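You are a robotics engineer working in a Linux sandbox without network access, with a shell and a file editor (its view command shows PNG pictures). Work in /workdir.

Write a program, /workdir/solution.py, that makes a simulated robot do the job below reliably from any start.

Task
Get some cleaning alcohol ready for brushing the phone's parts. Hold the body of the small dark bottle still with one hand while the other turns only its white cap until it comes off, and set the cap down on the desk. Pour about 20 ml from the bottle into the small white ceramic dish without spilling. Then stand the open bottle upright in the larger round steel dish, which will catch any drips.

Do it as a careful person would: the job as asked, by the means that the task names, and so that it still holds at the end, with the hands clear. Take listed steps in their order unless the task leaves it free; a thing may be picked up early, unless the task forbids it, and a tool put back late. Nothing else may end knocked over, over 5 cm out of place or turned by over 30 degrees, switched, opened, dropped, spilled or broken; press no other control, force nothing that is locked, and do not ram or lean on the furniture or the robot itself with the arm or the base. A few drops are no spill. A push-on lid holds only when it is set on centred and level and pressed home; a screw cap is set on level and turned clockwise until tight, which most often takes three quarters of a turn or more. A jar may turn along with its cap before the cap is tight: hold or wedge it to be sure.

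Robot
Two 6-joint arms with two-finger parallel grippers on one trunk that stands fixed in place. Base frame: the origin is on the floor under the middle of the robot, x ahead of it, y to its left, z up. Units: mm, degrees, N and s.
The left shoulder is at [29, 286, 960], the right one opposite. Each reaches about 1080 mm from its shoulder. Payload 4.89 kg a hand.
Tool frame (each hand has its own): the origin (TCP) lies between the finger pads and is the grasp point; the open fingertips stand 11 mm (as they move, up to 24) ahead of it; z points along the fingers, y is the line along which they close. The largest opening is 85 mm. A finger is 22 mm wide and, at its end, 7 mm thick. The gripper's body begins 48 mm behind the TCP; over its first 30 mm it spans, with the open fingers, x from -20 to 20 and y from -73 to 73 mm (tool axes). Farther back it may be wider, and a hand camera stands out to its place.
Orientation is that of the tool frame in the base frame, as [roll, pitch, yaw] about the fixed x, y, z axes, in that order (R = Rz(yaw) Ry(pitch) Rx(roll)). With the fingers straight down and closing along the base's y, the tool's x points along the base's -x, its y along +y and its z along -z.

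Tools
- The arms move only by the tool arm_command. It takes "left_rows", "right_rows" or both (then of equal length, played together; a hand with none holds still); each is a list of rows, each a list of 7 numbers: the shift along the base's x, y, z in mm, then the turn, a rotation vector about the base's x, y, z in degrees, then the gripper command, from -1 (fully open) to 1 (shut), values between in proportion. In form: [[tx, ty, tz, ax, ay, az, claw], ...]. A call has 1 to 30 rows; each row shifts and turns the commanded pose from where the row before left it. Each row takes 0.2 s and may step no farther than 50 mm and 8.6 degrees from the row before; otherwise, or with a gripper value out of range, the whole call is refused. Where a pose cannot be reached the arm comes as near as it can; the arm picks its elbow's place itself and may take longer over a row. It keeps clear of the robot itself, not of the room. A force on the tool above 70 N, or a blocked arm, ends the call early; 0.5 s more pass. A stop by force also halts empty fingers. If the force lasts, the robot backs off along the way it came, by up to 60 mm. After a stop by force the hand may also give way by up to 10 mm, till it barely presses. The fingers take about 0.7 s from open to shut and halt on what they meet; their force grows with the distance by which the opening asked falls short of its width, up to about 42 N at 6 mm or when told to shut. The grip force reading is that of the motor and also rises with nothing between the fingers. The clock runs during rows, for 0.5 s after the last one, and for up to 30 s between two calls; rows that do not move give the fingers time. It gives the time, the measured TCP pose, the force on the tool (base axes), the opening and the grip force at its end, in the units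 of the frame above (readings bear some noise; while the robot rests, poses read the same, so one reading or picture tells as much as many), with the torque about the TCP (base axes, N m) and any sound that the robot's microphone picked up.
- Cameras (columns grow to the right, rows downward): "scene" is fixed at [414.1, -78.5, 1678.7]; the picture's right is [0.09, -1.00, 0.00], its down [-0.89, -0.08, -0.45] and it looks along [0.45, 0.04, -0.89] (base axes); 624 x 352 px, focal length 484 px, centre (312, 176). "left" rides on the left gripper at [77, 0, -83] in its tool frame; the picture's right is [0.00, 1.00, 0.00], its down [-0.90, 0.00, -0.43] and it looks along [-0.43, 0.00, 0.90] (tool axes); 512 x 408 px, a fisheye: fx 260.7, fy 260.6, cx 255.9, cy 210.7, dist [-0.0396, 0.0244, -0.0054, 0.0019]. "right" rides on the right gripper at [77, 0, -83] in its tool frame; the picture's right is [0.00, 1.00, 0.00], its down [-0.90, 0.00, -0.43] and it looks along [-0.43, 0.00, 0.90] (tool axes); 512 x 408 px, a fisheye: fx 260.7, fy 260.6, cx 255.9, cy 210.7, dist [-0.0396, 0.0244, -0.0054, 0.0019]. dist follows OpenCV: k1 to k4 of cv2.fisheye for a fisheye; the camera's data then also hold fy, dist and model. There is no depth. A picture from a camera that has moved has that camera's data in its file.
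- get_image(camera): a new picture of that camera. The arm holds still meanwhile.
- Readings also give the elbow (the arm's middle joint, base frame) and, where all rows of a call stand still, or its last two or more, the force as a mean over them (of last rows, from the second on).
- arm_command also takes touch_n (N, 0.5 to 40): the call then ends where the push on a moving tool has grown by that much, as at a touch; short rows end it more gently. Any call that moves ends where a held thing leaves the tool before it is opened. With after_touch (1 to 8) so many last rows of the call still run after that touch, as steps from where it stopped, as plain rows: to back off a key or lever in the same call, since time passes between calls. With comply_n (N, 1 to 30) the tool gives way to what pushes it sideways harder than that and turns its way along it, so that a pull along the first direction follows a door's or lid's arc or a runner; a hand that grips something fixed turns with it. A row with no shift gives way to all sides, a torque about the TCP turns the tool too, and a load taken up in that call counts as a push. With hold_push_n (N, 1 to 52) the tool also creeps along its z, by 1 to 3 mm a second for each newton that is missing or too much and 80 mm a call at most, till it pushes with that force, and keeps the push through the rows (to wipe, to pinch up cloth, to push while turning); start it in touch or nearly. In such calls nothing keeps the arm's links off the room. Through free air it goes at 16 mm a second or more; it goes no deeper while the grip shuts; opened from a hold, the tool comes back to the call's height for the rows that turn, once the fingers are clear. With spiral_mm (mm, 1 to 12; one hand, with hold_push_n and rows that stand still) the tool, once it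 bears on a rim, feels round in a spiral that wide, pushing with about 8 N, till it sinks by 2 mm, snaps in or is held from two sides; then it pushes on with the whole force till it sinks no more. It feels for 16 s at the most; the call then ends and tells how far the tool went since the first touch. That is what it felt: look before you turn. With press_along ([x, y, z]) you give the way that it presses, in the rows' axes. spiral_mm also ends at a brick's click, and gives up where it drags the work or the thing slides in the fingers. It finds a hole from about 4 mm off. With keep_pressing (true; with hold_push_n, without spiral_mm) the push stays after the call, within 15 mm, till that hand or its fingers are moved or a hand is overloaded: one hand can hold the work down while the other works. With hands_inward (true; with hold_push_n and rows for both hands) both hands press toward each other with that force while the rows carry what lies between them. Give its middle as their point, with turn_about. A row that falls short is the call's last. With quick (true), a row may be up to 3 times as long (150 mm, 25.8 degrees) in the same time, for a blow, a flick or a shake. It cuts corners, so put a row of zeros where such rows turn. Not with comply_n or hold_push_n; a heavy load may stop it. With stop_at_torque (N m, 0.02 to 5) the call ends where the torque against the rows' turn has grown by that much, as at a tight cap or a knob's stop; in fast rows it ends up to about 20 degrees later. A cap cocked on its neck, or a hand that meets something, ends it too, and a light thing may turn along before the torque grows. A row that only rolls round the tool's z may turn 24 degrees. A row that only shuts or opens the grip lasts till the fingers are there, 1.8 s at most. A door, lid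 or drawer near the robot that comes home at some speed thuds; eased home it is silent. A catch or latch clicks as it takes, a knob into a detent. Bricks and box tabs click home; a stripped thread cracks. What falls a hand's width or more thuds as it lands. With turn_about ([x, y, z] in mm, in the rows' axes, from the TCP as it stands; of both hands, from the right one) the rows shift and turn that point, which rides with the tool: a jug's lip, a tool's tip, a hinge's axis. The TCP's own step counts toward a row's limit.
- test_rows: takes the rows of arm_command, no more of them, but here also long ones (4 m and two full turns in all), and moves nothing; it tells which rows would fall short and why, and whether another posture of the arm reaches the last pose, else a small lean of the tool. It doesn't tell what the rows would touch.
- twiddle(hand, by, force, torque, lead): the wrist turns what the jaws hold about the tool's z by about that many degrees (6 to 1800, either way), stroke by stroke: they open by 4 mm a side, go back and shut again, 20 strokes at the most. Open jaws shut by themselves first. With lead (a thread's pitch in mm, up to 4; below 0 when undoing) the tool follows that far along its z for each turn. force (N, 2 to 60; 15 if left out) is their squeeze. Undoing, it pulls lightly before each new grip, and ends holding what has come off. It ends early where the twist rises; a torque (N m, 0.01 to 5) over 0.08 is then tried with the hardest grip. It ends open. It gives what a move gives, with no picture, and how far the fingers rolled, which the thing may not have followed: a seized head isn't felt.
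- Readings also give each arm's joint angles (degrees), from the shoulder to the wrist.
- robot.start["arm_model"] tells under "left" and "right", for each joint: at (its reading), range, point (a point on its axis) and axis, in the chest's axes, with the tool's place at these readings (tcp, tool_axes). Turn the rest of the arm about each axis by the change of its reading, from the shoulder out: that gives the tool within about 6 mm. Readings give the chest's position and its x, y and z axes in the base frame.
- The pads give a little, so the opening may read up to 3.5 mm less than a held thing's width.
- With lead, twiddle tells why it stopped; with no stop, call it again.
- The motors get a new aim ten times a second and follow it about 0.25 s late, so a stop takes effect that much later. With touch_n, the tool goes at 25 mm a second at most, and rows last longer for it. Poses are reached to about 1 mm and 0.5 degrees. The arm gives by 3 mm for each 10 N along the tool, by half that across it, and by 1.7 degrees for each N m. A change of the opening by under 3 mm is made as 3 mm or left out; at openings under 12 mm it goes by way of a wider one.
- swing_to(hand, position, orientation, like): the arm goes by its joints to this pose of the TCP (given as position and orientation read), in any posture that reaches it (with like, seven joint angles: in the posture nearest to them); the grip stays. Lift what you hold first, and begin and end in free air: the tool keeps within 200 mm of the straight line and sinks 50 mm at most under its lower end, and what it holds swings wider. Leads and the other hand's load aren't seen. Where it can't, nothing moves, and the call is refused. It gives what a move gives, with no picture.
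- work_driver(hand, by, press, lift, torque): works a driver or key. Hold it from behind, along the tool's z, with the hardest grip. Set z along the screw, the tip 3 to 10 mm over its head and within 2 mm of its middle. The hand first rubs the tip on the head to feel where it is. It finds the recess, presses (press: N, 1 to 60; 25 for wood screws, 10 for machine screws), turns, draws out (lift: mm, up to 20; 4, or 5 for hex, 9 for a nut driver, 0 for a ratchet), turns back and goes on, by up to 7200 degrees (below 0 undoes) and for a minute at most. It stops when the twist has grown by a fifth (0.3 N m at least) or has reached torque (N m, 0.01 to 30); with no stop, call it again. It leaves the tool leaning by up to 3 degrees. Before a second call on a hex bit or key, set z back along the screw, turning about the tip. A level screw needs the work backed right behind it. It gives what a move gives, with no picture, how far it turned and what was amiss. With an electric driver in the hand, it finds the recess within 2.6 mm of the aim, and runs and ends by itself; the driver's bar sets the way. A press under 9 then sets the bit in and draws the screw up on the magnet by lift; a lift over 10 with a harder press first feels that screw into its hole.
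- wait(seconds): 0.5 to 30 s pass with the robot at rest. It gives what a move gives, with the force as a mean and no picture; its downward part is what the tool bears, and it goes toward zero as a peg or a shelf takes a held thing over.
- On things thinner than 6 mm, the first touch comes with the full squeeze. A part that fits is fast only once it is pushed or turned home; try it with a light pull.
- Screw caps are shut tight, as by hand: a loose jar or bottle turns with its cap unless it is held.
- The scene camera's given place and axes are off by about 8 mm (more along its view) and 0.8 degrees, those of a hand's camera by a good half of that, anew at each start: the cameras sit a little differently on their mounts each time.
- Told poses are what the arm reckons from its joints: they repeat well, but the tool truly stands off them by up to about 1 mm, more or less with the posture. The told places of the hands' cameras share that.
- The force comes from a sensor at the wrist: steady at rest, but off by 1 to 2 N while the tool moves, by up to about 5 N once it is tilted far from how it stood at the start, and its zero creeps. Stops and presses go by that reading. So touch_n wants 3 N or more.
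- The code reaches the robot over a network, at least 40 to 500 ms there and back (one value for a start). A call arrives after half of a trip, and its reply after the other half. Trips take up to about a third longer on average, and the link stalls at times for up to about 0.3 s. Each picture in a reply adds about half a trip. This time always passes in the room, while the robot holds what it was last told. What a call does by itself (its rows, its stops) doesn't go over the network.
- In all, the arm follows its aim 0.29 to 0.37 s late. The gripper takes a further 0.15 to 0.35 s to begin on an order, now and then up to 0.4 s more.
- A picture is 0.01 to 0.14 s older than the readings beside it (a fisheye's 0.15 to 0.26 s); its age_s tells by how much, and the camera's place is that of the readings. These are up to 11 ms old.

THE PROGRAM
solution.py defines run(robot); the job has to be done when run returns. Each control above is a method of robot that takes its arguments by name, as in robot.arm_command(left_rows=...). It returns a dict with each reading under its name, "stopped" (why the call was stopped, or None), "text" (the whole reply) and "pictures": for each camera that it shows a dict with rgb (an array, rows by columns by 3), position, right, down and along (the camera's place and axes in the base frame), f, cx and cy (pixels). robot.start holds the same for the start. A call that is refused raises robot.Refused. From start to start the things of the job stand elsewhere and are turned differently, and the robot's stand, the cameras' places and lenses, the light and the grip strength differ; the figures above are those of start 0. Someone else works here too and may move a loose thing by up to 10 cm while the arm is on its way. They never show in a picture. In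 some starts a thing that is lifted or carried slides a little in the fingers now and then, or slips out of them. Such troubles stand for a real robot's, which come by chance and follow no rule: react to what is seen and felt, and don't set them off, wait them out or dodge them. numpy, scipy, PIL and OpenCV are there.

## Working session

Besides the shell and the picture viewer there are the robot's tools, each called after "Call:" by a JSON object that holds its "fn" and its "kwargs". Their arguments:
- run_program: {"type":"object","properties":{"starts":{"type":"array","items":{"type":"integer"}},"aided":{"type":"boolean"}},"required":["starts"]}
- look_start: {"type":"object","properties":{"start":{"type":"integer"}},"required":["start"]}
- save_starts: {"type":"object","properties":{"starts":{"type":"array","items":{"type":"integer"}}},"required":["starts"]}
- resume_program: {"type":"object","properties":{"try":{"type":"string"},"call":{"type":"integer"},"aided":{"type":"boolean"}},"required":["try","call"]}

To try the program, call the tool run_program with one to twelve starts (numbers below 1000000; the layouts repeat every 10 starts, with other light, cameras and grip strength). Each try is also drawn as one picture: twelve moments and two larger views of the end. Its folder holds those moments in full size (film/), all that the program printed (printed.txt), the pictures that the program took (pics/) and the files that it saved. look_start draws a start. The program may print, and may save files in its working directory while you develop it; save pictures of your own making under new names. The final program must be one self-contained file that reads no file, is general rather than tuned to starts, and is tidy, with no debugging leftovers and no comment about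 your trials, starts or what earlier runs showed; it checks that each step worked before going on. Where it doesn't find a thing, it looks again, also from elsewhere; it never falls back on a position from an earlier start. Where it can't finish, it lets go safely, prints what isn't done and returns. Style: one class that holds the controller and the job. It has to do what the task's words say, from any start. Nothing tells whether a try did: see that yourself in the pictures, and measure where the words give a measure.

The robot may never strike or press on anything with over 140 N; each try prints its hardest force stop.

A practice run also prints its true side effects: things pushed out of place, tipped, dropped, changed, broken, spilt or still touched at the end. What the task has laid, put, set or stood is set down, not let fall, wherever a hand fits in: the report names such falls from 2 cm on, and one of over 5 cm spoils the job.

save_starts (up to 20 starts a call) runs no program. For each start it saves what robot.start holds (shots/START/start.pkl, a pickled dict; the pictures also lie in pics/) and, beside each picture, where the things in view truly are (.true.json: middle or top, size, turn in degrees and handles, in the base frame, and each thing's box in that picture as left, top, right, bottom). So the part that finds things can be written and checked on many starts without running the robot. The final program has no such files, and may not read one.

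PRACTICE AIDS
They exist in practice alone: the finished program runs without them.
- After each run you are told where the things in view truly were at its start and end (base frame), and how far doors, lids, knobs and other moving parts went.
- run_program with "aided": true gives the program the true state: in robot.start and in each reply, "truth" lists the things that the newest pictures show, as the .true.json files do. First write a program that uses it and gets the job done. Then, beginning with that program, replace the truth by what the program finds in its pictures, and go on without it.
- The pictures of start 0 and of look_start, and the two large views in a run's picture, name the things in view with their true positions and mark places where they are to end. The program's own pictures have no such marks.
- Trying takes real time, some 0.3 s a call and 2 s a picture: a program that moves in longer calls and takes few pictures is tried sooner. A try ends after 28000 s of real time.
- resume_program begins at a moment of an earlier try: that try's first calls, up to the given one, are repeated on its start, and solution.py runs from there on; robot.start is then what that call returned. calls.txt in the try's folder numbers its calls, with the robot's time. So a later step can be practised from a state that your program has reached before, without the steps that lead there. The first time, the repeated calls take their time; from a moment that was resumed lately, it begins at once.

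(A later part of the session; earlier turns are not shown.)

Call:
{"fn": "run_program", "kwargs": {"starts": [5010,5121,5232,5343,5454,5565,5676,5787,5898,5909,6013,6126]}}

```text
start 5010: the program ran to its end; ended at 246 s after 122 calls; force stops 0; side effects: none; picture: runs/025_start5010/film.png
truly, at the start (base frame, mm): alcohol bottle middle [841.0, -53.0, 806.0], turned 113.0 degrees; small wash dish middle [782.0, -264.0, 765.0], turned -15.0 degrees; steel parts dish middle [825.0, 181.0, 771.0], turned 18.0 degrees; bottle cap middle [841.0, -53.0, 857.0], turned 113.0 degrees; old phone battery middle [970.0, 200.0, 753.0], turned -16.0 degrees; speaker module middle [971.0, 165.0, 757.0], turned 26.0 degrees; black board cover middle [954.0, 130.0, 752.0], turned 159.0 degrees
truly, at the end (base frame, mm): alcohol bottle middle [816.0, 175.0, 820.0], turned 127.0 degrees; small wash dish middle [782.0, -264.0, 765.0], turned -15.0 degrees; steel parts dish middle [825.0, 181.0, 771.0], turned 18.0 degrees; new phone battery middle [850.0, -650.0, 753.0], turned -78.0 degrees
truly, parts that move: curved tweezers leg turns from 0 (shut) to 6 (open) degrees: -0 at the start, -0 to -0 on the way, -0 at the end; screwdriver swivel turns from 0 (shut) to 360 (open) degrees: 0 at the start, 0 to 0 on the way, 0 at the end; long volume key slides from 0 (shut) to 1 (open) mm: -0 at the start, -0 to -0 on the way, -0 at the end; phone power key slides from 0 (shut) to 1 (open) mm: -0 at the start, -0 to -0 on the way, -0 at the end; charger switch slides from 0 (shut) to 14 (open) mm: 0 at the start, 0 to 0 on the way, 0 at the end; straight tweezers leg turns from 0 (shut) to 8 (open) degrees: -0 at the start, -0 to -0 on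 the way, -0 at the end
By the level in the bottle, 21.4 ml are poured.
The open bottle stands in the steel dish.

start 5121: the program ran to its end; ended at 267 s after 160 calls; force stops 0; side effects: none; picture: runs/025_start5121/film.png
truly, at the start (base frame, mm): alcohol bottle middle [860.0, -130.0, 806.0], turned 110.0 degrees; small wash dish middle [839.0, -331.0, 765.0], turned -82.0 degrees; steel parts dish middle [879.0, 324.0, 771.0], turned -174.0 degrees; bottle cap middle [860.0, -130.0, 857.0], turned 110.0 degrees
truly, at the end (base frame, mm): alcohol bottle middle [870.0, 323.0, 820.0], turned 128.0 degrees; small wash dish middle [839.0, -331.0, 765.0], turned -82.0 degrees; steel parts dish middle [879.0, 324.0, 771.0], turned -174.0 degrees
truly, parts that move: curved tweezers leg turns from 0 (shut) to 6 (open) degrees: -0 at the start, -0 to -0 on the way, -0 at the end; charger switch slides from 0 (shut) to 14 (open) mm: 0 at the start, 0 to 0 on the way, 0 at the end; screwdriver swivel turns from 0 (shut) to 360 (open) degrees: 0 at the start, 0 to 0 on the way, 0 at the end; straight tweezers leg turns from 0 (shut) to 8 (open) degrees: -0 at the start, -0 to -0 on the way, -0 at the end; long volume key slides from 0 (shut) to 1 (open) mm: -0 at the start, -0 to -0 on the way, -0 at the end; phone power key slides from 0 (shut) to 1 (open) mm: -0 at the start, -0 to -0 on the way, -0 at the end
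By the level in the bottle, 18.2 ml are poured.
The open bottle stands in the steel dish.

start 5232: the program ran to its end; ended at 203 s after 120 calls; force stops 0; side effects: none; picture: runs/025_start5232/film.png
truly, at the start (base frame, mm): alcohol bottle middle [762.0, -42.0, 806.0], turned -130.0 degrees; small wash dish middle [826.0, -213.0, 765.0], turned 60.0 degrees; steel parts dish middle [819.0, 242.0, 771.0], turned -75.0 degrees; bottle cap middle [762.0, -42.0, 857.0], turned -130.0 degrees
truly, at the end (base frame, mm): alcohol bottle middle [809.0, 231.0, 820.0], turned -119.0 degrees; small wash dish middle [826.0, -213.0, 765.0], turned 60.0 degrees; steel parts dish middle [819.0, 242.0, 771.0], turned -75.0 degrees; bottle cap middle [815.0, 117.0, 759.0], turned 49.0 degrees; new phone battery middle [850.0, -650.0, 753.0], turned -78.0 degrees
truly, parts that move: curved tweezers leg turns from 0 (shut) to 6 (open) degrees: -0 at the start, -0 to -0 on the way, -0 at the end; screwdriver swivel turns from 0 (shut) to 360 (open) degrees: 0 at the start, 0 to 0 on the way, 0 at the end; long volume key slides from 0 (shut) to 1 (open) mm: -0 at the start, -0 to -0 on the way, -0 at the end; phone power key slides from 0 (shut) to 1 (open) mm: -0 at the start, -0 to -0 on the way, -0 at the end
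By the level in the bottle, 21.5 ml are poured.
The open bottle stands in the steel dish.

start 5343: the program ran to its end; ended at 216 s after 124 calls; force stops 0; side effects: none; picture: runs/025_start5343/film.png
truly, at the start (base frame, mm): alcohol bottle middle [841.0, -153.0, 806.0], turned -39.0 degrees; small wash dish middle [858.0, -343.0, 765.0], turned 96.0 degrees; steel parts dish middle [871.0, 64.0, 771.0], turned 112.0 degrees; bottle cap middle [841.0, -153.0, 857.0], turned -39.0 degrees
truly, at the end (base frame, mm): alcohol bottle middle [859.0, 61.0, 820.0], turned -27.0 degrees; small wash dish middle [858.0, -343.0, 765.0], turned 96.0 degrees; steel parts dish middle [871.0, 64.0, 771.0], turned 112.0 degrees; bottle cap middle [867.0, 189.0, 759.0], turned 144.0 degrees
truly, parts that move: curved tweezers leg turns from 0 (shut) to 6 (open) degrees: -0 at the start, -0 to -0 on the way, -0 at the end; screwdriver swivel turns from 0 (shut) to 360 (open) degrees: 0 at the start, 0 to 0 on the way, 0 at the end; straight tweezers leg turns from 0 (shut) to 8 (open) degrees: -0 at the start, -0 to -0 on the way, -0 at the end; long volume key slides from 0 (shut) to 1 (open) mm: -0 at the start, -0 to -0 on the way, -0 at the end; phone power key slides from 0 (shut) to 1 (open) mm: -0 at the start, -0 to -0 on the way, -0 at the end; charger switch slides from 0 (shut) to 14 (open) mm: 0 at the start, 0 to 0 on the way, 0 at the end
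By the level in the bottle, 21.9 ml are poured.
The open bottle stands in the steel dish.

start 5454: the program ran to its end; ended at 232 s after 125 calls; force stops 0; side effects: none; picture: runs/025_start5454/film.png
truly, at the start (base frame, mm): alcohol bottle middle [818.0, -46.0, 806.0], turned -2.0 degrees; small wash dish middle [837.0, -354.0, 765.0], turned 84.0 degrees; steel parts dish middle [810.0, 191.0, 771.0], turned -72.0 degrees; bottle cap middle [818.0, -46.0, 857.0], turned -2.0 degrees
truly, at the end (base frame, mm): alcohol bottle middle [800.0, 186.0, 820.0], turned 11.0 degrees; small wash dish middle [837.0, -354.0, 765.0], turned 84.0 degrees; steel parts dish middle [810.0, 191.0, 771.0], turned -72.0 degrees; new phone battery middle [850.0, -600.0, 753.0], turned -78.0 degrees
truly, parts that move: curved tweezers leg turns from 0 (shut) to 6 (open) degrees: -0 at the start, -0 to -0 on the way, -0 at the end; screwdriver swivel turns from 0 (shut) to 360 (open) degrees: 0 at the start, 0 to 0 on the way, 0 at the end; charger switch slides from 0 (shut) to 14 (open) mm: 0 at the start, 0 to 0 on the way, 0 at the end; straight tweezers leg turns from 0 (shut) to 8 (open) degrees: -0 at the start, -0 to -0 on the way, -0 at the end; phone power key slides from 0 (shut) to 1 (open) mm: -0 at the start, -0 to -0 on the way, -0 at the end; long volume key slides from 0 (shut) to 1 (open) mm: -0 at the start, -0 to -0 on the way, -0 at the end; broad tweezers leg turns from 0 (shut) to 4 (open) degrees: -0 at the start, -0 to -0 on the way, -0 at the end
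By the level in the bottle, 20.4 ml are poured.
The open bottle stands in the steel dish.

start 5565: the program ran to its end; ended at 214 s after 126 calls; force stops 0; side effects: none; picture: runs/025_start5565/film.png
truly, at the start (base frame, mm): alcohol bottle middle [820.0, 22.0, 806.0], turned -78.0 degrees; small wash dish middle [751.0, -277.0, 765.0], turned 71.0 degrees; steel parts dish middle [776.0, 228.0, 771.0], turned 84.0 degrees; bottle cap middle [820.0, 22.0, 857.0], turned -78.0 degrees; opened phone middle [912.0, -157.0, 753.0], turned -82.0 degrees; metal spudger middle [931.0, -330.0, 754.0], turned -158.0 degrees; blue double brush middle [938.0, -303.0, 759.0], turned -63.0 degrees; old phone battery middle [920.0, 150.0, 753.0], turned -16.0 degrees; black board cover middle [904.0, 80.0, 752.0], turned 159.0 degrees; speaker module middle [921.0, 116.0, 757.0], turned 26.0 degrees; curved tweezers middle [921.0, -380.0, 758.0], turned 138.0 degrees; curved tweezers leg middle [930.0, -379.0, 756.0], turned to -0.0 degrees (shut 0.0, open 6.0)
truly, at the end (base frame, mm): alcohol bottle middle [766.0, 219.0, 820.0], turned -65.0 degrees; small wash dish middle [751.0, -277.0, 765.0], turned 71.0 degrees; steel parts dish middle [776.0, 228.0, 771.0], turned 84.0 degrees; bottle cap middle [742.0, 110.0, 759.0], turned 102.0 degrees; curved tweezers middle [921.0, -380.0, 758.0], turned 138.0 degrees; curved tweezers leg middle [930.0, -379.0, 756.0], turned to -0.0 degrees (shut 0.0, open 6.0); customer phone middle [810.0, 660.0, 754.0], turned -78.0 degrees; metal spudger middle [931.0, -330.0, 754.0], turned -158.0 degrees; charger switch middle [925.0, -549.0, 770.0], slid to 0.0 (shut 0.0, open 14.0); blue double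 brush middle [938.0, -303.0, 759.0], turned -63.0 degrees
truly, parts that move: curved tweezers leg turns from 0 (shut) to 6 (open) degrees: -0 at the start, -0 to -0 on the way, -0 at the end; charger switch slides from 0 (shut) to 14 (open) mm: 0 at the start, 0 to 0 on the way, 0 at the end; screwdriver swivel turns from 0 (shut) to 360 (open) degrees: 0 at the start, 0 to 0 on the way, 0 at the end; long volume key slides from 0 (shut) to 1 (open) mm: -0 at the start, -0 to -0 on the way, -0 at the end; phone power key slides from 0 (shut) to 1 (open) mm: -0 at the start, -0 to -0 on the way, -0 at the end; straight tweezers leg turns from 0 (shut) to 8 (open) degrees: -0 at the start, -0 to -0 on the way, -0 at the end
By the level in the bottle, 20.5 ml are poured.
The open bottle stands in the steel dish.

start 5676: the program ran to its end; ended at 200 s after 124 calls; force stops 0; side effects: none; picture: runs/025_start5676/film.png
truly, at the start (base frame, mm): alcohol bottle middle [826.0, -62.0, 806.0], turned -102.0 degrees; small wash dish middle [796.0, -291.0, 765.0], turned -112.0 degrees; steel parts dish middle [774.0, 224.0, 771.0], turned 7.0 degrees; old phone battery middle [920.0, 200.0, 753.0], turned -16.0 degrees; black board cover middle [904.0, 130.0, 752.0], turned 159.0 degrees; speaker module middle [921.0, 166.0, 757.0], turned 26.0 degrees; bottle cap middle [826.0, -62.0, 857.0], turned -102.0 degrees; curved tweezers middle [921.0, -330.0, 758.0], turned 138.0 degrees; curved tweezers leg middle [930.0, -329.0, 756.0], turned to -0.0 degrees (shut 0.0, open 6.0); charger switch middle [925.0, -499.0, 770.0], slid to 0.0 (shut 0.0, open 14.0); metal spudger middle [931.0, -280.0, 754.0], turned -158.0 degrees; new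 phone battery middle [800.0, -650.0, 753.0], turned -78.0 degrees
truly, at the end (base frame, mm): alcohol bottle middle [762.0, 216.0, 820.0], turned -86.0 degrees; small wash dish middle [796.0, -291.0, 765.0], turned -112.0 degrees; steel parts dish middle [774.0, 224.0, 771.0], turned 7.0 degrees; new phone battery middle [800.0, -650.0, 753.0], turned -78.0 degrees; curved tweezers middle [921.0, -330.0, 758.0], turned 138.0 degrees; curved tweezers leg middle [930.0, -329.0, 756.0], turned to -0.0 degrees (shut 0.0, open 6.0); metal spudger middle [931.0, -280.0, 754.0], turned -158.0 degrees
truly, parts that move: curved tweezers leg turns from 0 (shut) to 6 (open) degrees: -0 at the start, -0 to -0 on the way, -0 at the end; charger switch slides from 0 (shut) to 14 (open) mm: 0 at the start, 0 to 0 on the way, 0 at the end; screwdriver swivel turns from 0 (shut) to 360 (open) degrees: 0 at the start, 0 to 0 on the way, 0 at the end; phone power key slides from 0 (shut) to 1 (open) mm: -0 at the start, -0 to -0 on the way, -0 at the end; straight tweezers leg turns from 0 (shut) to 8 (open) degrees: -0 at the start, -0 to -0 on the way, -0 at the end; long volume key slides from 0 (shut) to 1 (open) mm: -0 at the start, -0 to -0 on the way, -0 at the end; broad tweezers leg turns from 0 (shut) to 4 (open) degrees: -0 at the start, -0 to -0 on the way, -0 at the end
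By the level in the bottle, 20.5 ml are poured.
The open bottle stands in the steel dish.

start 5787: the program ran to its end; ended at 315 s after 187 calls; force stops 0; side effects: none; picture: runs/025_start5787/film.png
truly, at the start (base frame, mm): alcohol bottle middle [902.0, 218.0, 806.0], turned 113.0 degrees; small wash dish middle [882.0, -239.0, 765.0], turned 100.0 degrees; steel parts dish middle [866.0, 340.0, 771.0], turned 82.0 degrees; bottle cap middle [902.0, 218.0, 857.0], turned 113.0 degrees
truly, at the end (base frame, mm): alcohol bottle middle [853.0, 340.0, 820.0], turned 122.0 degrees; small wash dish middle [882.0, -239.0, 765.0], turned 100.0 degrees; steel parts dish middle [866.0, 340.0, 771.0], turned 82.0 degrees; bottle cap middle [858.0, 182.0, 759.0], turned 101.0 degrees
truly, parts that move: screwdriver swivel turns from 0 (shut) to 360 (open) degrees: 0 at the start, 0 to 0 on the way, 0 at the end; long volume key slides from 0 (shut) to 1 (open) mm: -0 at the start, -0 to -0 on the way, -0 at the end; phone power key slides from 0 (shut) to 1 (open) mm: -0 at the start, -0 to -0 on the way, -0 at the end; curved tweezers leg turns from 0 (shut) to 6 (open) degrees: -0 at the start, -0 to -0 on the way, -0 at the end; straight tweezers leg turns from 0 (shut) to 8 (open) degrees: -0 at the start, -0 to -0 on the way, -0 at the end; charger switch slides from 0 (shut) to 14 (open) mm: 0 at the start, 0 to 0 on the way, 0 at the end
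By the level in the bottle, 20.7 ml are poured.
The open bottle stands in the steel dish.

start 5898: the program ran to its end; ended at 261 s after 166 calls; force stops 0; side effects: none; picture: runs/025_start5898/film.png
truly, at the start (base frame, mm): alcohol bottle middle [770.0, 90.0, 806.0], turned -60.0 degrees; small wash dish middle [817.0, -170.0, 765.0], turned -164.0 degrees; steel parts dish middle [825.0, 283.0, 771.0], turned -104.0 degrees; bottle cap middle [770.0, 90.0, 857.0], turned -60.0 degrees; black board cover middle [954.0, 180.0, 752.0], turned 159.0 degrees
truly, at the end (base frame, mm): alcohol bottle middle [816.0, 288.0, 820.0], turned -49.0 degrees; small wash dish middle [817.0, -170.0, 765.0], turned -164.0 degrees; steel parts dish middle [825.0, 283.0, 771.0], turned -104.0 degrees; new phone battery middle [850.0, -600.0, 753.0], turned -78.0 degrees; bottle cap middle [927.0, 394.0, 759.0], turned 120.0 degrees
truly, parts that move: curved tweezers leg turns from 0 (shut) to 6 (open) degrees: -0 at the start, -0 to -0 on the way, -0 at the end; screwdriver swivel turns from 0 (shut) to 360 (open) degrees: 0 at the start, 0 to 0 on the way, 0 at the end; long volume key slides from 0 (shut) to 1 (open) mm: -0 at the start, -0 to -0 on the way, -0 at the end; phone power key slides from 0 (shut) to 1 (open) mm: -0 at the start, -0 to -0 on the way, -0 at the end; straight tweezers leg turns from 0 (shut) to 8 (open) degrees: -0 at the start, -0 to -0 on the way, -0 at the end
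By the level in the bottle, 19.5 ml are poured.
The open bottle stands in the steel dish.

start 5909: the program ran to its end; ended at 218 s after 123 calls; force stops 0; side effects: none; picture: runs/025_start5909/film.png
truly, at the start (base frame, mm): alcohol bottle middle [843.0, 27.0, 806.0], turned -67.0 degrees; small wash dish middle [778.0, -215.0, 765.0], turned -108.0 degrees; steel parts dish middle [817.0, 234.0, 771.0], turned -93.0 degrees; bottle cap middle [843.0, 27.0, 857.0], turned -67.0 degrees; opened phone middle [962.0, -157.0, 753.0], turned -82.0 degrees
truly, at the end (base frame, mm): alcohol bottle middle [806.0, 226.0, 820.0], turned -59.0 degrees; small wash dish middle [778.0, -215.0, 765.0], turned -108.0 degrees; steel parts dish middle [817.0, 234.0, 771.0], turned -93.0 degrees
truly, parts that move: curved tweezers leg turns from 0 (shut) to 6 (open) degrees: -0 at the start, -0 to -0 on the way, -0 at the end; screwdriver swivel turns from 0 (shut) to 360 (open) degrees: 0 at the start, 0 to 0 on the way, 0 at the end; long volume key slides from 0 (shut) to 1 (open) mm: -0 at the start, -0 to -0 on the way, -0 at the end; phone power key slides from 0 (shut) to 1 (open) mm: -0 at the start, -0 to -0 on the way, -0 at the end
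By the level in the bottle, 21.2 ml are poured.
The open bottle stands in the steel dish.

start 6013: the program ran to its end; ended at 270 s after 165 calls; force stops 0; side effects: none; picture: runs/025_start6013/film.png
truly, at the start (base frame, mm): alcohol bottle middle [841.0, -153.0, 806.0], turned -39.0 degrees; small wash dish middle [858.0, -343.0, 765.0], turned 96.0 degrees; steel parts dish middle [871.0, 64.0, 771.0], turned 112.0 degrees; bottle cap middle [841.0, -153.0, 857.0], turned -39.0 degrees
truly, at the end (base frame, mm): alcohol bottle middle [861.0, 59.0, 820.0], turned -14.0 degrees; small wash dish middle [858.0, -343.0, 765.0], turned 96.0 degrees; steel parts dish middle [871.0, 64.0, 771.0], turned 112.0 degrees; bottle cap middle [867.0, 196.0, 759.0], turned 148.0 degrees
truly, parts that move: curved tweezers leg turns from 0 (shut) to 6 (open) degrees: -0 at the start, -0 to -0 on the way, -0 at the end; screwdriver swivel turns from 0 (shut) to 360 (open) degrees: 0 at the start, 0 to 0 on the way, 0 at the end; long volume key slides from 0 (shut) to 1 (open) mm: -0 at the start, -0 to -0 on the way, -0 at the end; phone power key slides from 0 (shut) to 1 (open) mm: -0 at the start, -0 to -0 on the way, -0 at the end; straight tweezers leg turns from 0 (shut) to 8 (open) degrees: -0 at the start, -0 to -0 on the way, -0 at the end; charger switch slides from 0 (shut) to 14 (open) mm: 0 at the start, 0 to 0 on the way, 0 at the end; broad tweezers leg turns from 0 (shut) to 4 (open) degrees: -0 at the start, -0 to -0 on the way, -0 at the end
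Trouble in pouring 20 ml into the ceramic dish: the bottle has slid too far in the fingers
By the level in the bottle, 19.4 ml are poured.
The open bottle stands in the steel dish.

start 6126: the program ran to its end; ended at 211 s after 124 calls; force stops 0; side effects: none; picture: runs/025_start6126/film.png
truly, at the start (base frame, mm): alcohol bottle middle [826.0, -62.0, 806.0], turned -102.0 degrees; small wash dish middle [796.0, -291.0, 765.0], turned -112.0 degrees; steel parts dish middle [774.0, 224.0, 771.0], turned 7.0 degrees; bottle cap middle [826.0, -62.0, 857.0], turned -102.0 degrees; black board cover middle [904.0, 130.0, 752.0], turned 159.0 degrees
truly, at the end (base frame, mm): alcohol bottle middle [767.0, 218.0, 820.0], turned -86.0 degrees; small wash dish middle [796.0, -291.0, 765.0], turned -112.0 degrees; steel parts dish middle [774.0, 224.0, 771.0], turned 7.0 degrees; new phone battery middle [800.0, -650.0, 753.0], turned -78.0 degrees; charger switch middle [925.0, -499.0, 770.0], slid to 0.0 (shut 0.0, open 14.0); curved tweezers middle [921.0, -330.0, 758.0], turned 138.0 degrees; curved tweezers leg middle [930.0, -329.0, 756.0], turned to -0.0 degrees (shut 0.0, open 6.0); metal spudger middle [931.0, -280.0, 754.0], turned -158.0 degrees
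truly, parts that move: charger switch slides from 0 (shut) to 14 (open) mm: 0 at the start, 0 to 0 on the way, 0 at the end; curved tweezers leg turns from 0 (shut) to 6 (open) degrees: -0 at the start, -0 to -0 on the way, -0 at the end; screwdriver swivel turns from 0 (shut) to 360 (open) degrees: 0 at the start, 0 to 0 on the way, 0 at the end; phone power key slides from 0 (shut) to 1 (open) mm: -0 at the start, -0 to -0 on the way, -0 at the end; straight tweezers leg turns from 0 (shut) to 8 (open) degrees: -0 at the start, -0 to -0 on the way, -0 at the end; long volume key slides from 0 (shut) to 1 (open) mm: -0 at the start, -0 to -0 on the way, -0 at the end; broad tweezers leg turns from 0 (shut) to 4 (open) degrees: -0 at the start, -0 to -0 on the way, -0 at the end
By the level in the bottle, 19.7 ml are poured.
The open bottle stands in the steel dish.
```

Call:
{"fn": "run_program", "kwargs": {"starts": [71230,72341,73452,74563,75674,76785,77896,78907,79018,80129,81237,82344]}}

```text
start 71230: the program ran to its end; ended at 210 s after 121 calls; force stops 0; side effects: none; picture: runs/026_start71230/film.png
truly, at the start (base frame, mm): alcohol bottle middle [841.0, -53.0, 806.0], turned 113.0 degrees; small wash dish middle [782.0, -264.0, 765.0], turned -15.0 degrees; steel parts dish middle [825.0, 181.0, 771.0], turned 18.0 degrees
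truly, at the end (base frame, mm): alcohol bottle middle [814.0, 169.0, 820.0], turned 126.0 degrees; small wash dish middle [782.0, -264.0, 765.0], turned -15.0 degrees; steel parts dish middle [825.0, 181.0, 771.0], turned 18.0 degrees; new phone battery middle [850.0, -650.0, 753.0], turned -78.0 degrees
truly, parts that move: curved tweezers leg turns from 0 (shut) to 6 (open) degrees: -0 at the start, -0 to -0 on the way, -0 at the end; screwdriver swivel turns from 0 (shut) to 360 (open) degrees: 0 at the start, 0 to 0 on the way, 0 at the end; long volume key slides from 0 (shut) to 1 (open) mm: -0 at the start, -0 to -0 on the way, -0 at the end; charger switch slides from 0 (shut) to 14 (open) mm: 0 at the start, 0 to 0 on the way, 0 at the end; straight tweezers leg turns from 0 (shut) to 8 (open) degrees: -0 at the start, -0 to -0 on the way, -0 at the end; phone power key slides from 0 (shut) to 1 (open) mm: -0 at the start, -0 to -0 on the way, -0 at the end
By the level in the bottle, 21.0 ml are poured.
The open bottle stands in the steel dish.

start 72341: the program ran to its end; ended at 290 s after 158 calls; force stops 0; side effects: none; picture: runs/026_start72341/film.png
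truly, at the start (base frame, mm): alcohol bottle middle [860.0, -130.0, 806.0], turned 110.0 degrees; small wash dish middle [839.0, -331.0, 765.0], turned -82.0 degrees; steel parts dish middle [879.0, 324.0, 771.0], turned -174.0 degrees; bottle cap middle [860.0, -130.0, 857.0], turned 110.0 degrees
truly, at the end (base frame, mm): alcohol bottle middle [865.0, 327.0, 820.0], turned 138.0 degrees; small wash dish middle [839.0, -331.0, 765.0], turned -82.0 degrees; steel parts dish middle [879.0, 324.0, 771.0], turned -174.0 degrees
truly, parts that move: curved tweezers leg turns from 0 (shut) to 6 (open) degrees: -0 at the start, -0 to -0 on the way, -0 at the end; charger switch slides from 0 (shut) to 14 (open) mm: 0 at the start, 0 to 0 on the way, 0 at the end; screwdriver swivel turns from 0 (shut) to 360 (open) degrees: 0 at the start, 0 to 0 on the way, 0 at the end; straight tweezers leg turns from 0 (shut) to 8 (open) degrees: -0 at the start, -0 to -0 on the way, -0 at the end; long volume key slides from 0 (shut) to 1 (open) mm: -0 at the start, -0 to -0 on the way, -0 at the end; phone power key slides from 0 (shut) to 1 (open) mm: -0 at the start, -0 to -0 on the way, -0 at the end
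By the level in the bottle, 20.2 ml are poured.
The open bottle stands in the steel dish.

start 73452: the program ran to its end; ended at 250 s after 157 calls; force stops 0; side effects: none; picture: runs/026_start73452/film.png
truly, at the start (base frame, mm): alcohol bottle middle [762.0, -42.0, 806.0], turned -130.0 degrees; small wash dish middle [826.0, -213.0, 765.0], turned 60.0 degrees; steel parts dish middle [819.0, 242.0, 771.0], turned -75.0 degrees; bottle cap middle [762.0, -42.0, 857.0], turned -130.0 degrees; black board cover middle [954.0, 130.0, 752.0], turned 159.0 degrees; old phone battery middle [970.0, 200.0, 753.0], turned -16.0 degrees; speaker module middle [971.0, 165.0, 757.0], turned 26.0 degrees
truly, at the end (base frame, mm): alcohol bottle middle [808.0, 232.0, 820.0], turned -124.0 degrees; small wash dish middle [826.0, -213.0, 765.0], turned 60.0 degrees; steel parts dish middle [819.0, 242.0, 771.0], turned -75.0 degrees; bottle cap middle [816.0, 120.0, 759.0], turned 48.0 degrees; new phone battery middle [850.0, -650.0, 753.0], turned -78.0 degrees
truly, parts that move: curved tweezers leg turns from 0 (shut) to 6 (open) degrees: -0 at the start, -0 to -0 on the way, -0 at the end; screwdriver swivel turns from 0 (shut) to 360 (open) degrees: 0 at the start, 0 to 0 on the way, 0 at the end; long volume key slides from 0 (shut) to 1 (open) mm: -0 at the start, -0 to -0 on the way, -0 at the end; phone power key slides from 0 (shut) to 1 (open) mm: -0 at the start, -0 to -0 on the way, -0 at the end
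By the level in the bottle, 20.4 ml are poured.
Trouble in standing the bottle in the steel dish: the bottle has slid too far in the fingers
The open bottle stands in the steel dish.

start 74563: the program ran to its end; ended at 364 s after 223 calls; force stops 0; side effects: none; picture: runs/026_start74563/film.png
truly, at the start (base frame, mm): alcohol bottle middle [841.0, -153.0, 806.0], turned -39.0 degrees; small wash dish middle [858.0, -343.0, 765.0], turned 96.0 degrees; steel parts dish middle [871.0, 64.0, 771.0], turned 112.0 degrees; bottle cap middle [841.0, -153.0, 857.0], turned -39.0 degrees
truly, at the end (base frame, mm): alcohol bottle middle [858.0, 59.0, 820.0], turned -13.0 degrees; small wash dish middle [858.0, -343.0, 765.0], turned 96.0 degrees; steel parts dish middle [870.0, 64.0, 771.0], turned 112.0 degrees; bottle cap middle [883.0, 187.0, 759.0], turned -120.0 degrees
truly, parts that move: curved tweezers leg turns from 0 (shut) to 6 (open) degrees: -0 at the start, -0 to -0 on the way, -0 at the end; screwdriver swivel turns from 0 (shut) to 360 (open) degrees: 0 at the start, 0 to 0 on the way, 0 at the end; long volume key slides from 0 (shut) to 1 (open) mm: -0 at the start, -0 to -0 on the way, -0 at the end; phone power key slides from 0 (shut) to 1 (open) mm: -0 at the start, -0 to -0 on the way, -0 at the end; straight tweezers leg turns from 0 (shut) to 8 (open) degrees: -0 at the start, -0 to -0 on the way, -0 at the end; charger switch slides from 0 (shut) to 14 (open) mm: 0 at the start, 0 to 0 on the way, 0 at the end
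Trouble in taking the cap off: the bottle has slid too far in the fingers
Trouble in setting the cap down: the left hand was stopped: stopped in row 16 (left hand): the held thing left the tool; the commanded pose is now the measured one
By the level in the bottle, 22.2 ml are poured.
Trouble in standing the bottle in the steel dish: the bottle has slid too far in the fingers
The open bottle stands in the steel dish.

start 75674: the program ran to its end; ended at 246 s after 166 calls; force stops 0; side effects: none; picture: runs/026_start75674/film.png
truly, at the start (base frame, mm): alcohol bottle middle [818.0, -46.0, 806.0], turned -2.0 degrees; small wash dish middle [837.0, -354.0, 765.0], turned 84.0 degrees; steel parts dish middle [810.0, 191.0, 771.0], turned -72.0 degrees; new phone battery middle [850.0, -600.0, 753.0], turned -78.0 degrees; charger switch middle [975.0, -449.0, 770.0], slid to 0.0 (shut 0.0, open 14.0); bottle cap middle [818.0, -46.0, 857.0], turned -2.0 degrees; curved tweezers middle [971.0, -280.0, 758.0], turned 138.0 degrees; curved tweezers leg middle [980.0, -279.0, 756.0], turned to -0.0 degrees (shut 0.0, open 6.0); metal spudger middle [981.0, -230.0, 754.0], turned -158.0 degrees; battery charger middle [1014.0, -484.0, 758.0], turned -90.0 degrees
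truly, at the end (base frame, mm): alcohol bottle middle [803.0, 189.0, 820.0], turned 12.0 degrees; small wash dish middle [837.0, -354.0, 765.0], turned 84.0 degrees; steel parts dish middle [810.0, 191.0, 771.0], turned -72.0 degrees; new phone battery middle [850.0, -600.0, 753.0], turned -78.0 degrees
truly, parts that move: charger switch slides from 0 (shut) to 14 (open) mm: 0 at the start, 0 to 0 on the way, 0 at the end; curved tweezers leg turns from 0 (shut) to 6 (open) degrees: -0 at the start, -0 to -0 on the way, -0 at the end; screwdriver swivel turns from 0 (shut) to 360 (open) degrees: 0 at the start, 0 to 0 on the way, 0 at the end; straight tweezers leg turns from 0 (shut) to 8 (open) degrees: -0 at the start, -0 to -0 on the way, -0 at the end; phone power key slides from 0 (shut) to 1 (open) mm: -0 at the start, -0 to -0 on the way, -0 at the end; long volume key slides from 0 (shut) to 1 (open) mm: -0 at the start, -0 to -0 on the way, -0 at the end; broad tweezers leg turns from 0 (shut) to 4 (open) degrees: -0 at the start, -0 to -0 on the way, -0 at the end
Trouble in setting the cap down: the left hand was stopped: stopped in row 1 (left hand): the held thing left the tool; the commanded pose is now the measured one
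The cap was dropped; it lies on the desk beyond the left arm, and is left there.
By the level in the bottle, 20.5 ml are poured.
The open bottle stands in the steel dish.

start 76785: the program ran to its end; ended at 217 s after 124 calls; force stops 0; side effects: none; picture: runs/026_start76785/film.png
truly, at the start (base frame, mm): alcohol bottle middle [820.0, 22.0, 806.0], turned -78.0 degrees; small wash dish middle [751.0, -277.0, 765.0], turned 71.0 degrees; steel parts dish middle [776.0, 228.0, 771.0], turned 84.0 degrees; bottle cap middle [820.0, 22.0, 857.0], turned -78.0 degrees
truly, at the end (base frame, mm): alcohol bottle middle [768.0, 219.0, 820.0], turned -65.0 degrees; small wash dish middle [751.0, -277.0, 765.0], turned 71.0 degrees; steel parts dish middle [776.0, 228.0, 771.0], turned 84.0 degrees; bottle cap middle [734.0, 105.0, 759.0], turned 102.0 degrees; curved tweezers middle [921.0, -380.0, 758.0], turned 138.0 degrees; customer phone middle [810.0, 660.0, 754.0], turned -78.0 degrees; curved tweezers leg middle [930.0, -379.0, 756.0], turned to -0.0 degrees (shut 0.0, open 6.0); metal spudger middle [931.0, -330.0, 754.0], turned -158.0 degrees; charger switch middle [925.0, -549.0, 770.0], slid to 0.0 (shut 0.0, open 14.0); blue double brush middle [938.0, -303.0, 759.0], turned -63.0 degrees
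truly, parts that move: curved tweezers leg turns from 0 (shut) to 6 (open) degrees: -0 at the start, -0 to -0 on the way, -0 at the end; charger switch slides from 0 (shut) to 14 (open) mm: 0 at the start, 0 to 0 on the way, 0 at the end; screwdriver swivel turns from 0 (shut) to 360 (open) degrees: 0 at the start, 0 to 0 on the way, 0 at the end; long volume key slides from 0 (shut) to 1 (open) mm: -0 at the start, -0 to -0 on the way, -0 at the end; phone power key slides from 0 (shut) to 1 (open) mm: -0 at the start, -0 to -0 on the way, -0 at the end; straight tweezers leg turns from 0 (shut) to 8 (open) degrees: -0 at the start, -0 to -0 on the way, -0 at the end
By the level in the bottle, 20.7 ml are poured.
The open bottle stands in the steel dish.

start 77896: the program ran to its end; ended at 221 s after 122 calls; force stops 0; side effects: none; picture: runs/026_start77896/film.png
truly, at the start (base frame, mm): alcohol bottle middle [826.0, -62.0, 806.0], turned -102.0 degrees; small wash dish middle [796.0, -291.0, 765.0], turned -112.0 degrees; steel parts dish middle [774.0, 224.0, 771.0], turned 7.0 degrees; bottle cap middle [826.0, -62.0, 857.0], turned -102.0 degrees; metal spudger middle [931.0, -280.0, 754.0], turned -158.0 degrees; curved tweezers middle [921.0, -330.0, 758.0], turned 138.0 degrees; curved tweezers leg middle [930.0, -329.0, 756.0], turned to -0.0 degrees (shut 0.0, open 6.0); blue double brush middle [938.0, -253.0, 759.0], turned -63.0 degrees; opened phone middle [912.0, -107.0, 753.0], turned -82.0 degrees; charger switch middle [925.0, -499.0, 770.0], slid to 0.0 (shut 0.0, open 14.0); precision screwdriver middle [994.0, -193.0, 757.0], turned -144.0 degrees; battery charger middle [964.0, -534.0, 758.0], turned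 -90.0 degrees; black board cover middle [904.0, 130.0, 752.0], turned 159.0 degrees
truly, at the end (base frame, mm): alcohol bottle middle [763.0, 216.0, 820.0], turned -86.0 degrees; small wash dish middle [796.0, -291.0, 765.0], turned -112.0 degrees; steel parts dish middle [774.0, 224.0, 771.0], turned 7.0 degrees; new phone battery middle [800.0, -650.0, 753.0], turned -78.0 degrees; curved tweezers middle [921.0, -330.0, 758.0], turned 138.0 degrees; curved tweezers leg middle [930.0, -329.0, 756.0], turned to -0.0 degrees (shut 0.0, open 6.0); metal spudger middle [931.0, -280.0, 754.0], turned -158.0 degrees
truly, parts that move: curved tweezers leg turns from 0 (shut) to 6 (open) degrees: -0 at the start, -0 to -0 on the way, -0 at the end; charger switch slides from 0 (shut) to 14 (open) mm: 0 at the start, 0 to 0 on the way, 0 at the end; screwdriver swivel turns from 0 (shut) to 360 (open) degrees: 0 at the start, 0 to 0 on the way, 0 at the end; phone power key slides from 0 (shut) to 1 (open) mm: -0 at the start, -0 to -0 on the way, -0 at the end; straight tweezers leg turns from 0 (shut) to 8 (open) degrees: -0 at the start, -0 to -0 on the way, -0 at the end; long volume key slides from 0 (shut) to 1 (open) mm: -0 at the start, -0 to -0 on the way, -0 at the end; broad tweezers leg turns from 0 (shut) to 4 (open) degrees: -0 at the start, -0 to -0 on the way, -0 at the end
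By the level in the bottle, 20.5 ml are poured.
The open bottle stands in the steel dish.

start 78907: the program ran to its end; ended at 317 s after 190 calls; force stops 0; side effects: none; picture: runs/026_start78907/film.png
truly, at the start (base frame, mm): alcohol bottle middle [902.0, 218.0, 806.0], turned 113.0 degrees; small wash dish middle [882.0, -239.0, 765.0], turned 100.0 degrees; steel parts dish middle [866.0, 340.0, 771.0], turned 82.0 degrees
truly, at the end (base frame, mm): alcohol bottle middle [854.0, 343.0, 820.0], turned 122.0 degrees; small wash dish middle [882.0, -239.0, 765.0], turned 100.0 degrees; steel parts dish middle [866.0, 340.0, 771.0], turned 82.0 degrees; bottle cap middle [865.0, 188.0, 759.0], turned -69.0 degrees
truly, parts that move: screwdriver swivel turns from 0 (shut) to 360 (open) degrees: 0 at the start, 0 to 0 on the way, 0 at the end; long volume key slides from 0 (shut) to 1 (open) mm: -0 at the start, -0 to -0 on the way, -0 at the end; phone power key slides from 0 (shut) to 1 (open) mm: -0 at the start, -0 to -0 on the way, -0 at the end; curved tweezers leg turns from 0 (shut) to 6 (open) degrees: -0 at the start, -0 to -0 on the way, -0 at the end; straight tweezers leg turns from 0 (shut) to 8 (open) degrees: -0 at the start, -0 to -0 on the way, -0 at the end; charger switch slides from 0 (shut) to 14 (open) mm: 0 at the start, 0 to 0 on the way, 0 at the end; broad tweezers leg turns from 0 (shut) to 4 (open) degrees: -0 at the start, -0 to -0 on the way, -0 at the end
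By the level in the bottle, 20.0 ml are poured.
The open bottle stands in the steel dish.

start 79018: the program ran to its end; ended at 279 s after 148 calls; force stops 0; side effects: none; picture: runs/026_start79018/film.png
truly, at the start (base frame, mm): alcohol bottle middle [770.0, 90.0, 806.0], turned -60.0 degrees; small wash dish middle [817.0, -170.0, 765.0], turned -164.0 degrees; steel parts dish middle [825.0, 283.0, 771.0], turned -104.0 degrees; bottle cap middle [770.0, 90.0, 857.0], turned -60.0 degrees
truly, at the end (base frame, mm): alcohol bottle middle [812.0, 282.0, 820.0], turned -56.0 degrees; small wash dish middle [817.0, -170.0, 765.0], turned -164.0 degrees; steel parts dish middle [825.0, 283.0, 771.0], turned -104.0 degrees; bottle cap middle [925.0, 388.0, 759.0], turned 123.0 degrees; new phone battery middle [850.0, -600.0, 753.0], turned -78.0 degrees
truly, parts that move: curved tweezers leg turns from 0 (shut) to 6 (open) degrees: -0 at the start, -0 to -0 on the way, -0 at the end; screwdriver swivel turns from 0 (shut) to 360 (open) degrees: 0 at the start, 0 to 0 on the way, 0 at the end; long volume key slides from 0 (shut) to 1 (open) mm: -0 at the start, -0 to -0 on the way, -0 at the end; phone power key slides from 0 (shut) to 1 (open) mm: -0 at the start, -0 to -0 on the way, -0 at the end; straight tweezers leg turns from 0 (shut) to 8 (open) degrees: -0 at the start, -0 to -0 on the way, -0 at the end
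By the level in the bottle, 19.5 ml are poured.
The open bottle stands in the steel dish.

start 80129: the program ran to its end; ended at 435 s after 215 calls; force stops 0; side effects: none; picture: runs/026_start80129/film.png
truly, at the start (base frame, mm): alcohol bottle middle [843.0, 27.0, 806.0], turned -67.0 degrees; small wash dish middle [778.0, -215.0, 765.0], turned -108.0 degrees; steel parts dish middle [817.0, 234.0, 771.0], turned -93.0 degrees; bottle cap middle [843.0, 27.0, 857.0], turned -67.0 degrees; opened phone middle [962.0, -157.0, 753.0], turned -82.0 degrees; metal spudger middle [981.0, -330.0, 754.0], turned -158.0 degrees
truly, at the end (base frame, mm): alcohol bottle middle [806.0, 225.0, 820.0], turned -64.0 degrees; small wash dish middle [778.0, -215.0, 765.0], turned -108.0 degrees; steel parts dish middle [817.0, 234.0, 771.0], turned -93.0 degrees
truly, parts that move: curved tweezers leg turns from 0 (shut) to 6 (open) degrees: -0 at the start, -0 to -0 on the way, -0 at the end; screwdriver swivel turns from 0 (shut) to 360 (open) degrees: 0 at the start, 0 to 0 on the way, 0 at the end; long volume key slides from 0 (shut) to 1 (open) mm: -0 at the start, -0 to -0 on the way, -0 at the end; phone power key slides from 0 (shut) to 1 (open) mm: -0 at the start, -0 to -0 on the way, -0 at the end
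Trouble in taking the cap off: the bottle has slid too far in the fingers
Trouble in taking the cap off: the bottle has slid too far in the fingers
By the level in the bottle, 22.0 ml are poured.
Trouble in standing the bottle in the steel dish: the bottle has slid too far in the fingers
The open bottle stands in the steel dish.

start 81237: the program ran to its end; ended at 327 s after 220 calls; force stops 0; side effects: none; picture: runs/026_start81237/film.png
truly, at the start (base frame, mm): alcohol bottle middle [902.0, 218.0, 806.0], turned 113.0 degrees; small wash dish middle [882.0, -239.0, 765.0], turned 100.0 degrees; steel parts dish middle [866.0, 340.0, 771.0], turned 82.0 degrees; bottle cap middle [902.0, 218.0, 857.0], turned 113.0 degrees
truly, at the end (base frame, mm): alcohol bottle middle [855.0, 338.0, 820.0], turned 124.0 degrees; small wash dish middle [882.0, -239.0, 765.0], turned 100.0 degrees; steel parts dish middle [866.0, 340.0, 771.0], turned 82.0 degrees; bottle cap middle [832.0, 217.0, 759.0], turned -75.0 degrees
truly, parts that move: screwdriver swivel turns from 0 (shut) to 360 (open) degrees: 0 at the start, 0 to 0 on the way, 0 at the end; long volume key slides from 0 (shut) to 1 (open) mm: -0 at the start, -0 to -0 on the way, -0 at the end; phone power key slides from 0 (shut) to 1 (open) mm: -0 at the start, -0 to -0 on the way, -0 at the end; curved tweezers leg turns from 0 (shut) to 6 (open) degrees: -0 at the start, -0 to -0 on the way, -0 at the end; straight tweezers leg turns from 0 (shut) to 8 (open) degrees: -0 at the start, -0 to -0 on the way, -0 at the end; charger switch slides from 0 (shut) to 14 (open) mm: 0 at the start, 0 to 0 on the way, 0 at the end; broad tweezers leg turns from 0 (shut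) to 4 (open) degrees: -0 at the start, -0 to -0 on the way, -0 at the end
Trouble in setting the cap down: the bottle has slid too far in the fingers
By the level in the bottle, 20.9 ml are poured.
Trouble in standing the bottle in the steel dish: the bottle has slid too far in the fingers
The open bottle stands in the steel dish.

start 82344: the program ran to its end; ended at 232 s after 128 calls; force stops 0; side effects: none; picture: runs/026_start82344/film.png
truly, at the start (base frame, mm): alcohol bottle middle [818.0, -46.0, 806.0], turned -2.0 degrees; small wash dish middle [837.0, -354.0, 765.0], turned 84.0 degrees; steel parts dish middle [810.0, 191.0, 771.0], turned -72.0 degrees; bottle cap middle [818.0, -46.0, 857.0], turned -2.0 degrees
truly, at the end (base frame, mm): alcohol bottle middle [803.0, 183.0, 820.0], turned 12.0 degrees; small wash dish middle [837.0, -354.0, 765.0], turned 84.0 degrees; steel parts dish middle [810.0, 191.0, 771.0], turned -72.0 degrees; new phone battery middle [850.0, -600.0, 753.0], turned -78.0 degrees
truly, parts that move: curved tweezers leg turns from 0 (shut) to 6 (open) degrees: -0 at the start, -0 to -0 on the way, -0 at the end; screwdriver swivel turns from 0 (shut) to 360 (open) degrees: 0 at the start, 0 to 0 on the way, 0 at the end; long volume key slides from 0 (shut) to 1 (open) mm: -0 at the start, -0 to -0 on the way, -0 at the end; straight tweezers leg turns from 0 (shut) to 8 (open) degrees: -0 at the start, -0 to -0 on the way, -0 at the end; phone power key slides from 0 (shut) to 1 (open) mm: -0 at the start, -0 to -0 on the way, -0 at the end; charger switch slides from 0 (shut) to 14 (open) mm: 0 at the start, 0 to 0 on the way, 0 at the end; broad tweezers leg turns from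 0 (shut) to 4 (open) degrees: -0 at the start, -0 to -0 on the way, -0 at the end
By the level in the bottle, 19.2 ml are poured.
The open bottle stands in the steel dish.
```

```bash
cd /workdir; cat > dev/ends.py <<'E'
import cv2,glob,sys,numpy as np
ims=[]
for d in sorted(glob.glob(f'runs/{sys.argv[1]}_start*')):
    f=sorted(glob.glob(d+'/film/11_*.png'))[0]
    c=cv2.imread(f)[18:382].copy()
    cv2.putText(c,d.split('start')[1],(5,22),0,.8,(0,255,0),2); ims.append(c)
cv2.imwrite(sys.argv[2],np.vstack([np.hstack(ims[i:i+3]) for i in range(0,12,3)]))
E
python3 dev/ends.py 025 m.png
```

```text
(no output)
```

View /workdir/m.png

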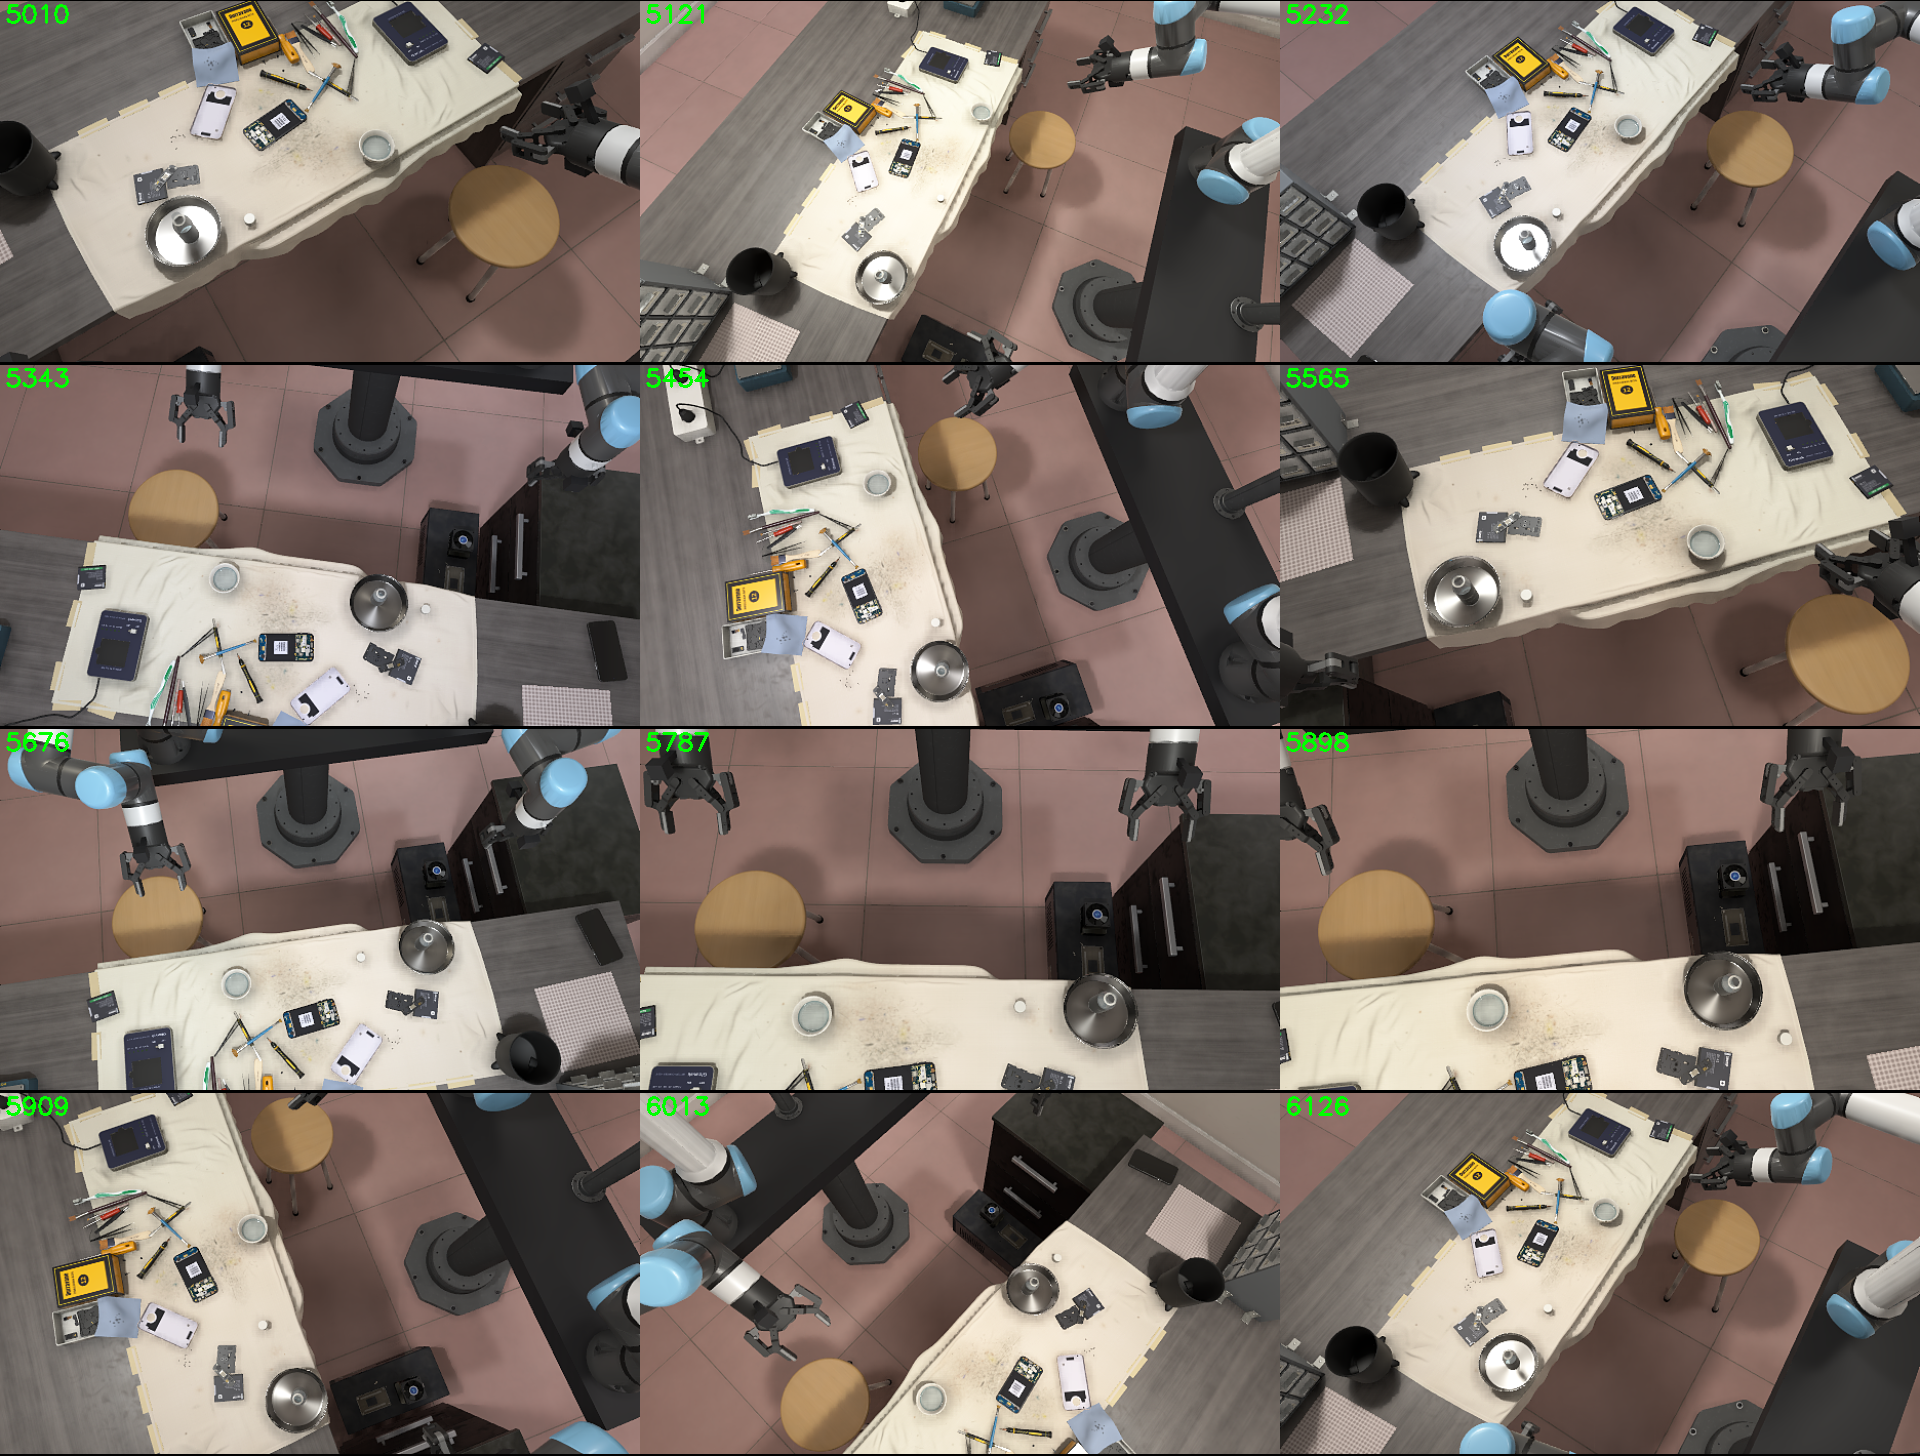

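```bash
cd /workdir; python3 dev/ends.py 026 m.png; sed -n 22,62p runs/026_start75674/calls.txt | cut -c1-160 | paste -sd'|' | cut -c1-1500
```

```text
22 30.9 s get_image|23 33.2 s arm_command|24 34.3 s wait|25 34.4 s get_image|26 36.2 s arm_command|27 38.1 s arm_command|28 39.2 s wait|29 39.3 s get_image|30 43.0 s arm_command|31 44.7 s arm_command|32 68.5 s twiddle|33 70.2 s arm_command|34 74.9 s arm_command|35 76.0 s wait|36 76.1 s get_image|37 78.5 s arm_command|38 79.5 s wait|39 79.6 s get_image|40 80.3 s arm_command|41 82.2 s arm_command|42 84.5 s arm_command|43 85.7 s arm_command|44 86.7 s wait|45 86.8 s get_image|46 88.0 s arm_command|47 89.0 s wait|48 89.1 s get_image|49 90.3 s arm_command|50 92.0 s arm_command|51 93.8 s arm_command|52 95.7 s arm_command|53 97.6 s arm_command|54 100.5 s arm_command|55 102.2 s arm_command|56 103.3 s wait|57 103.4 s get_image|58 106.0 s arm_command|59 107.0 s wait|60 107.1 s get_image|61 109.1 s arm_command|62 110.3 s wait
```

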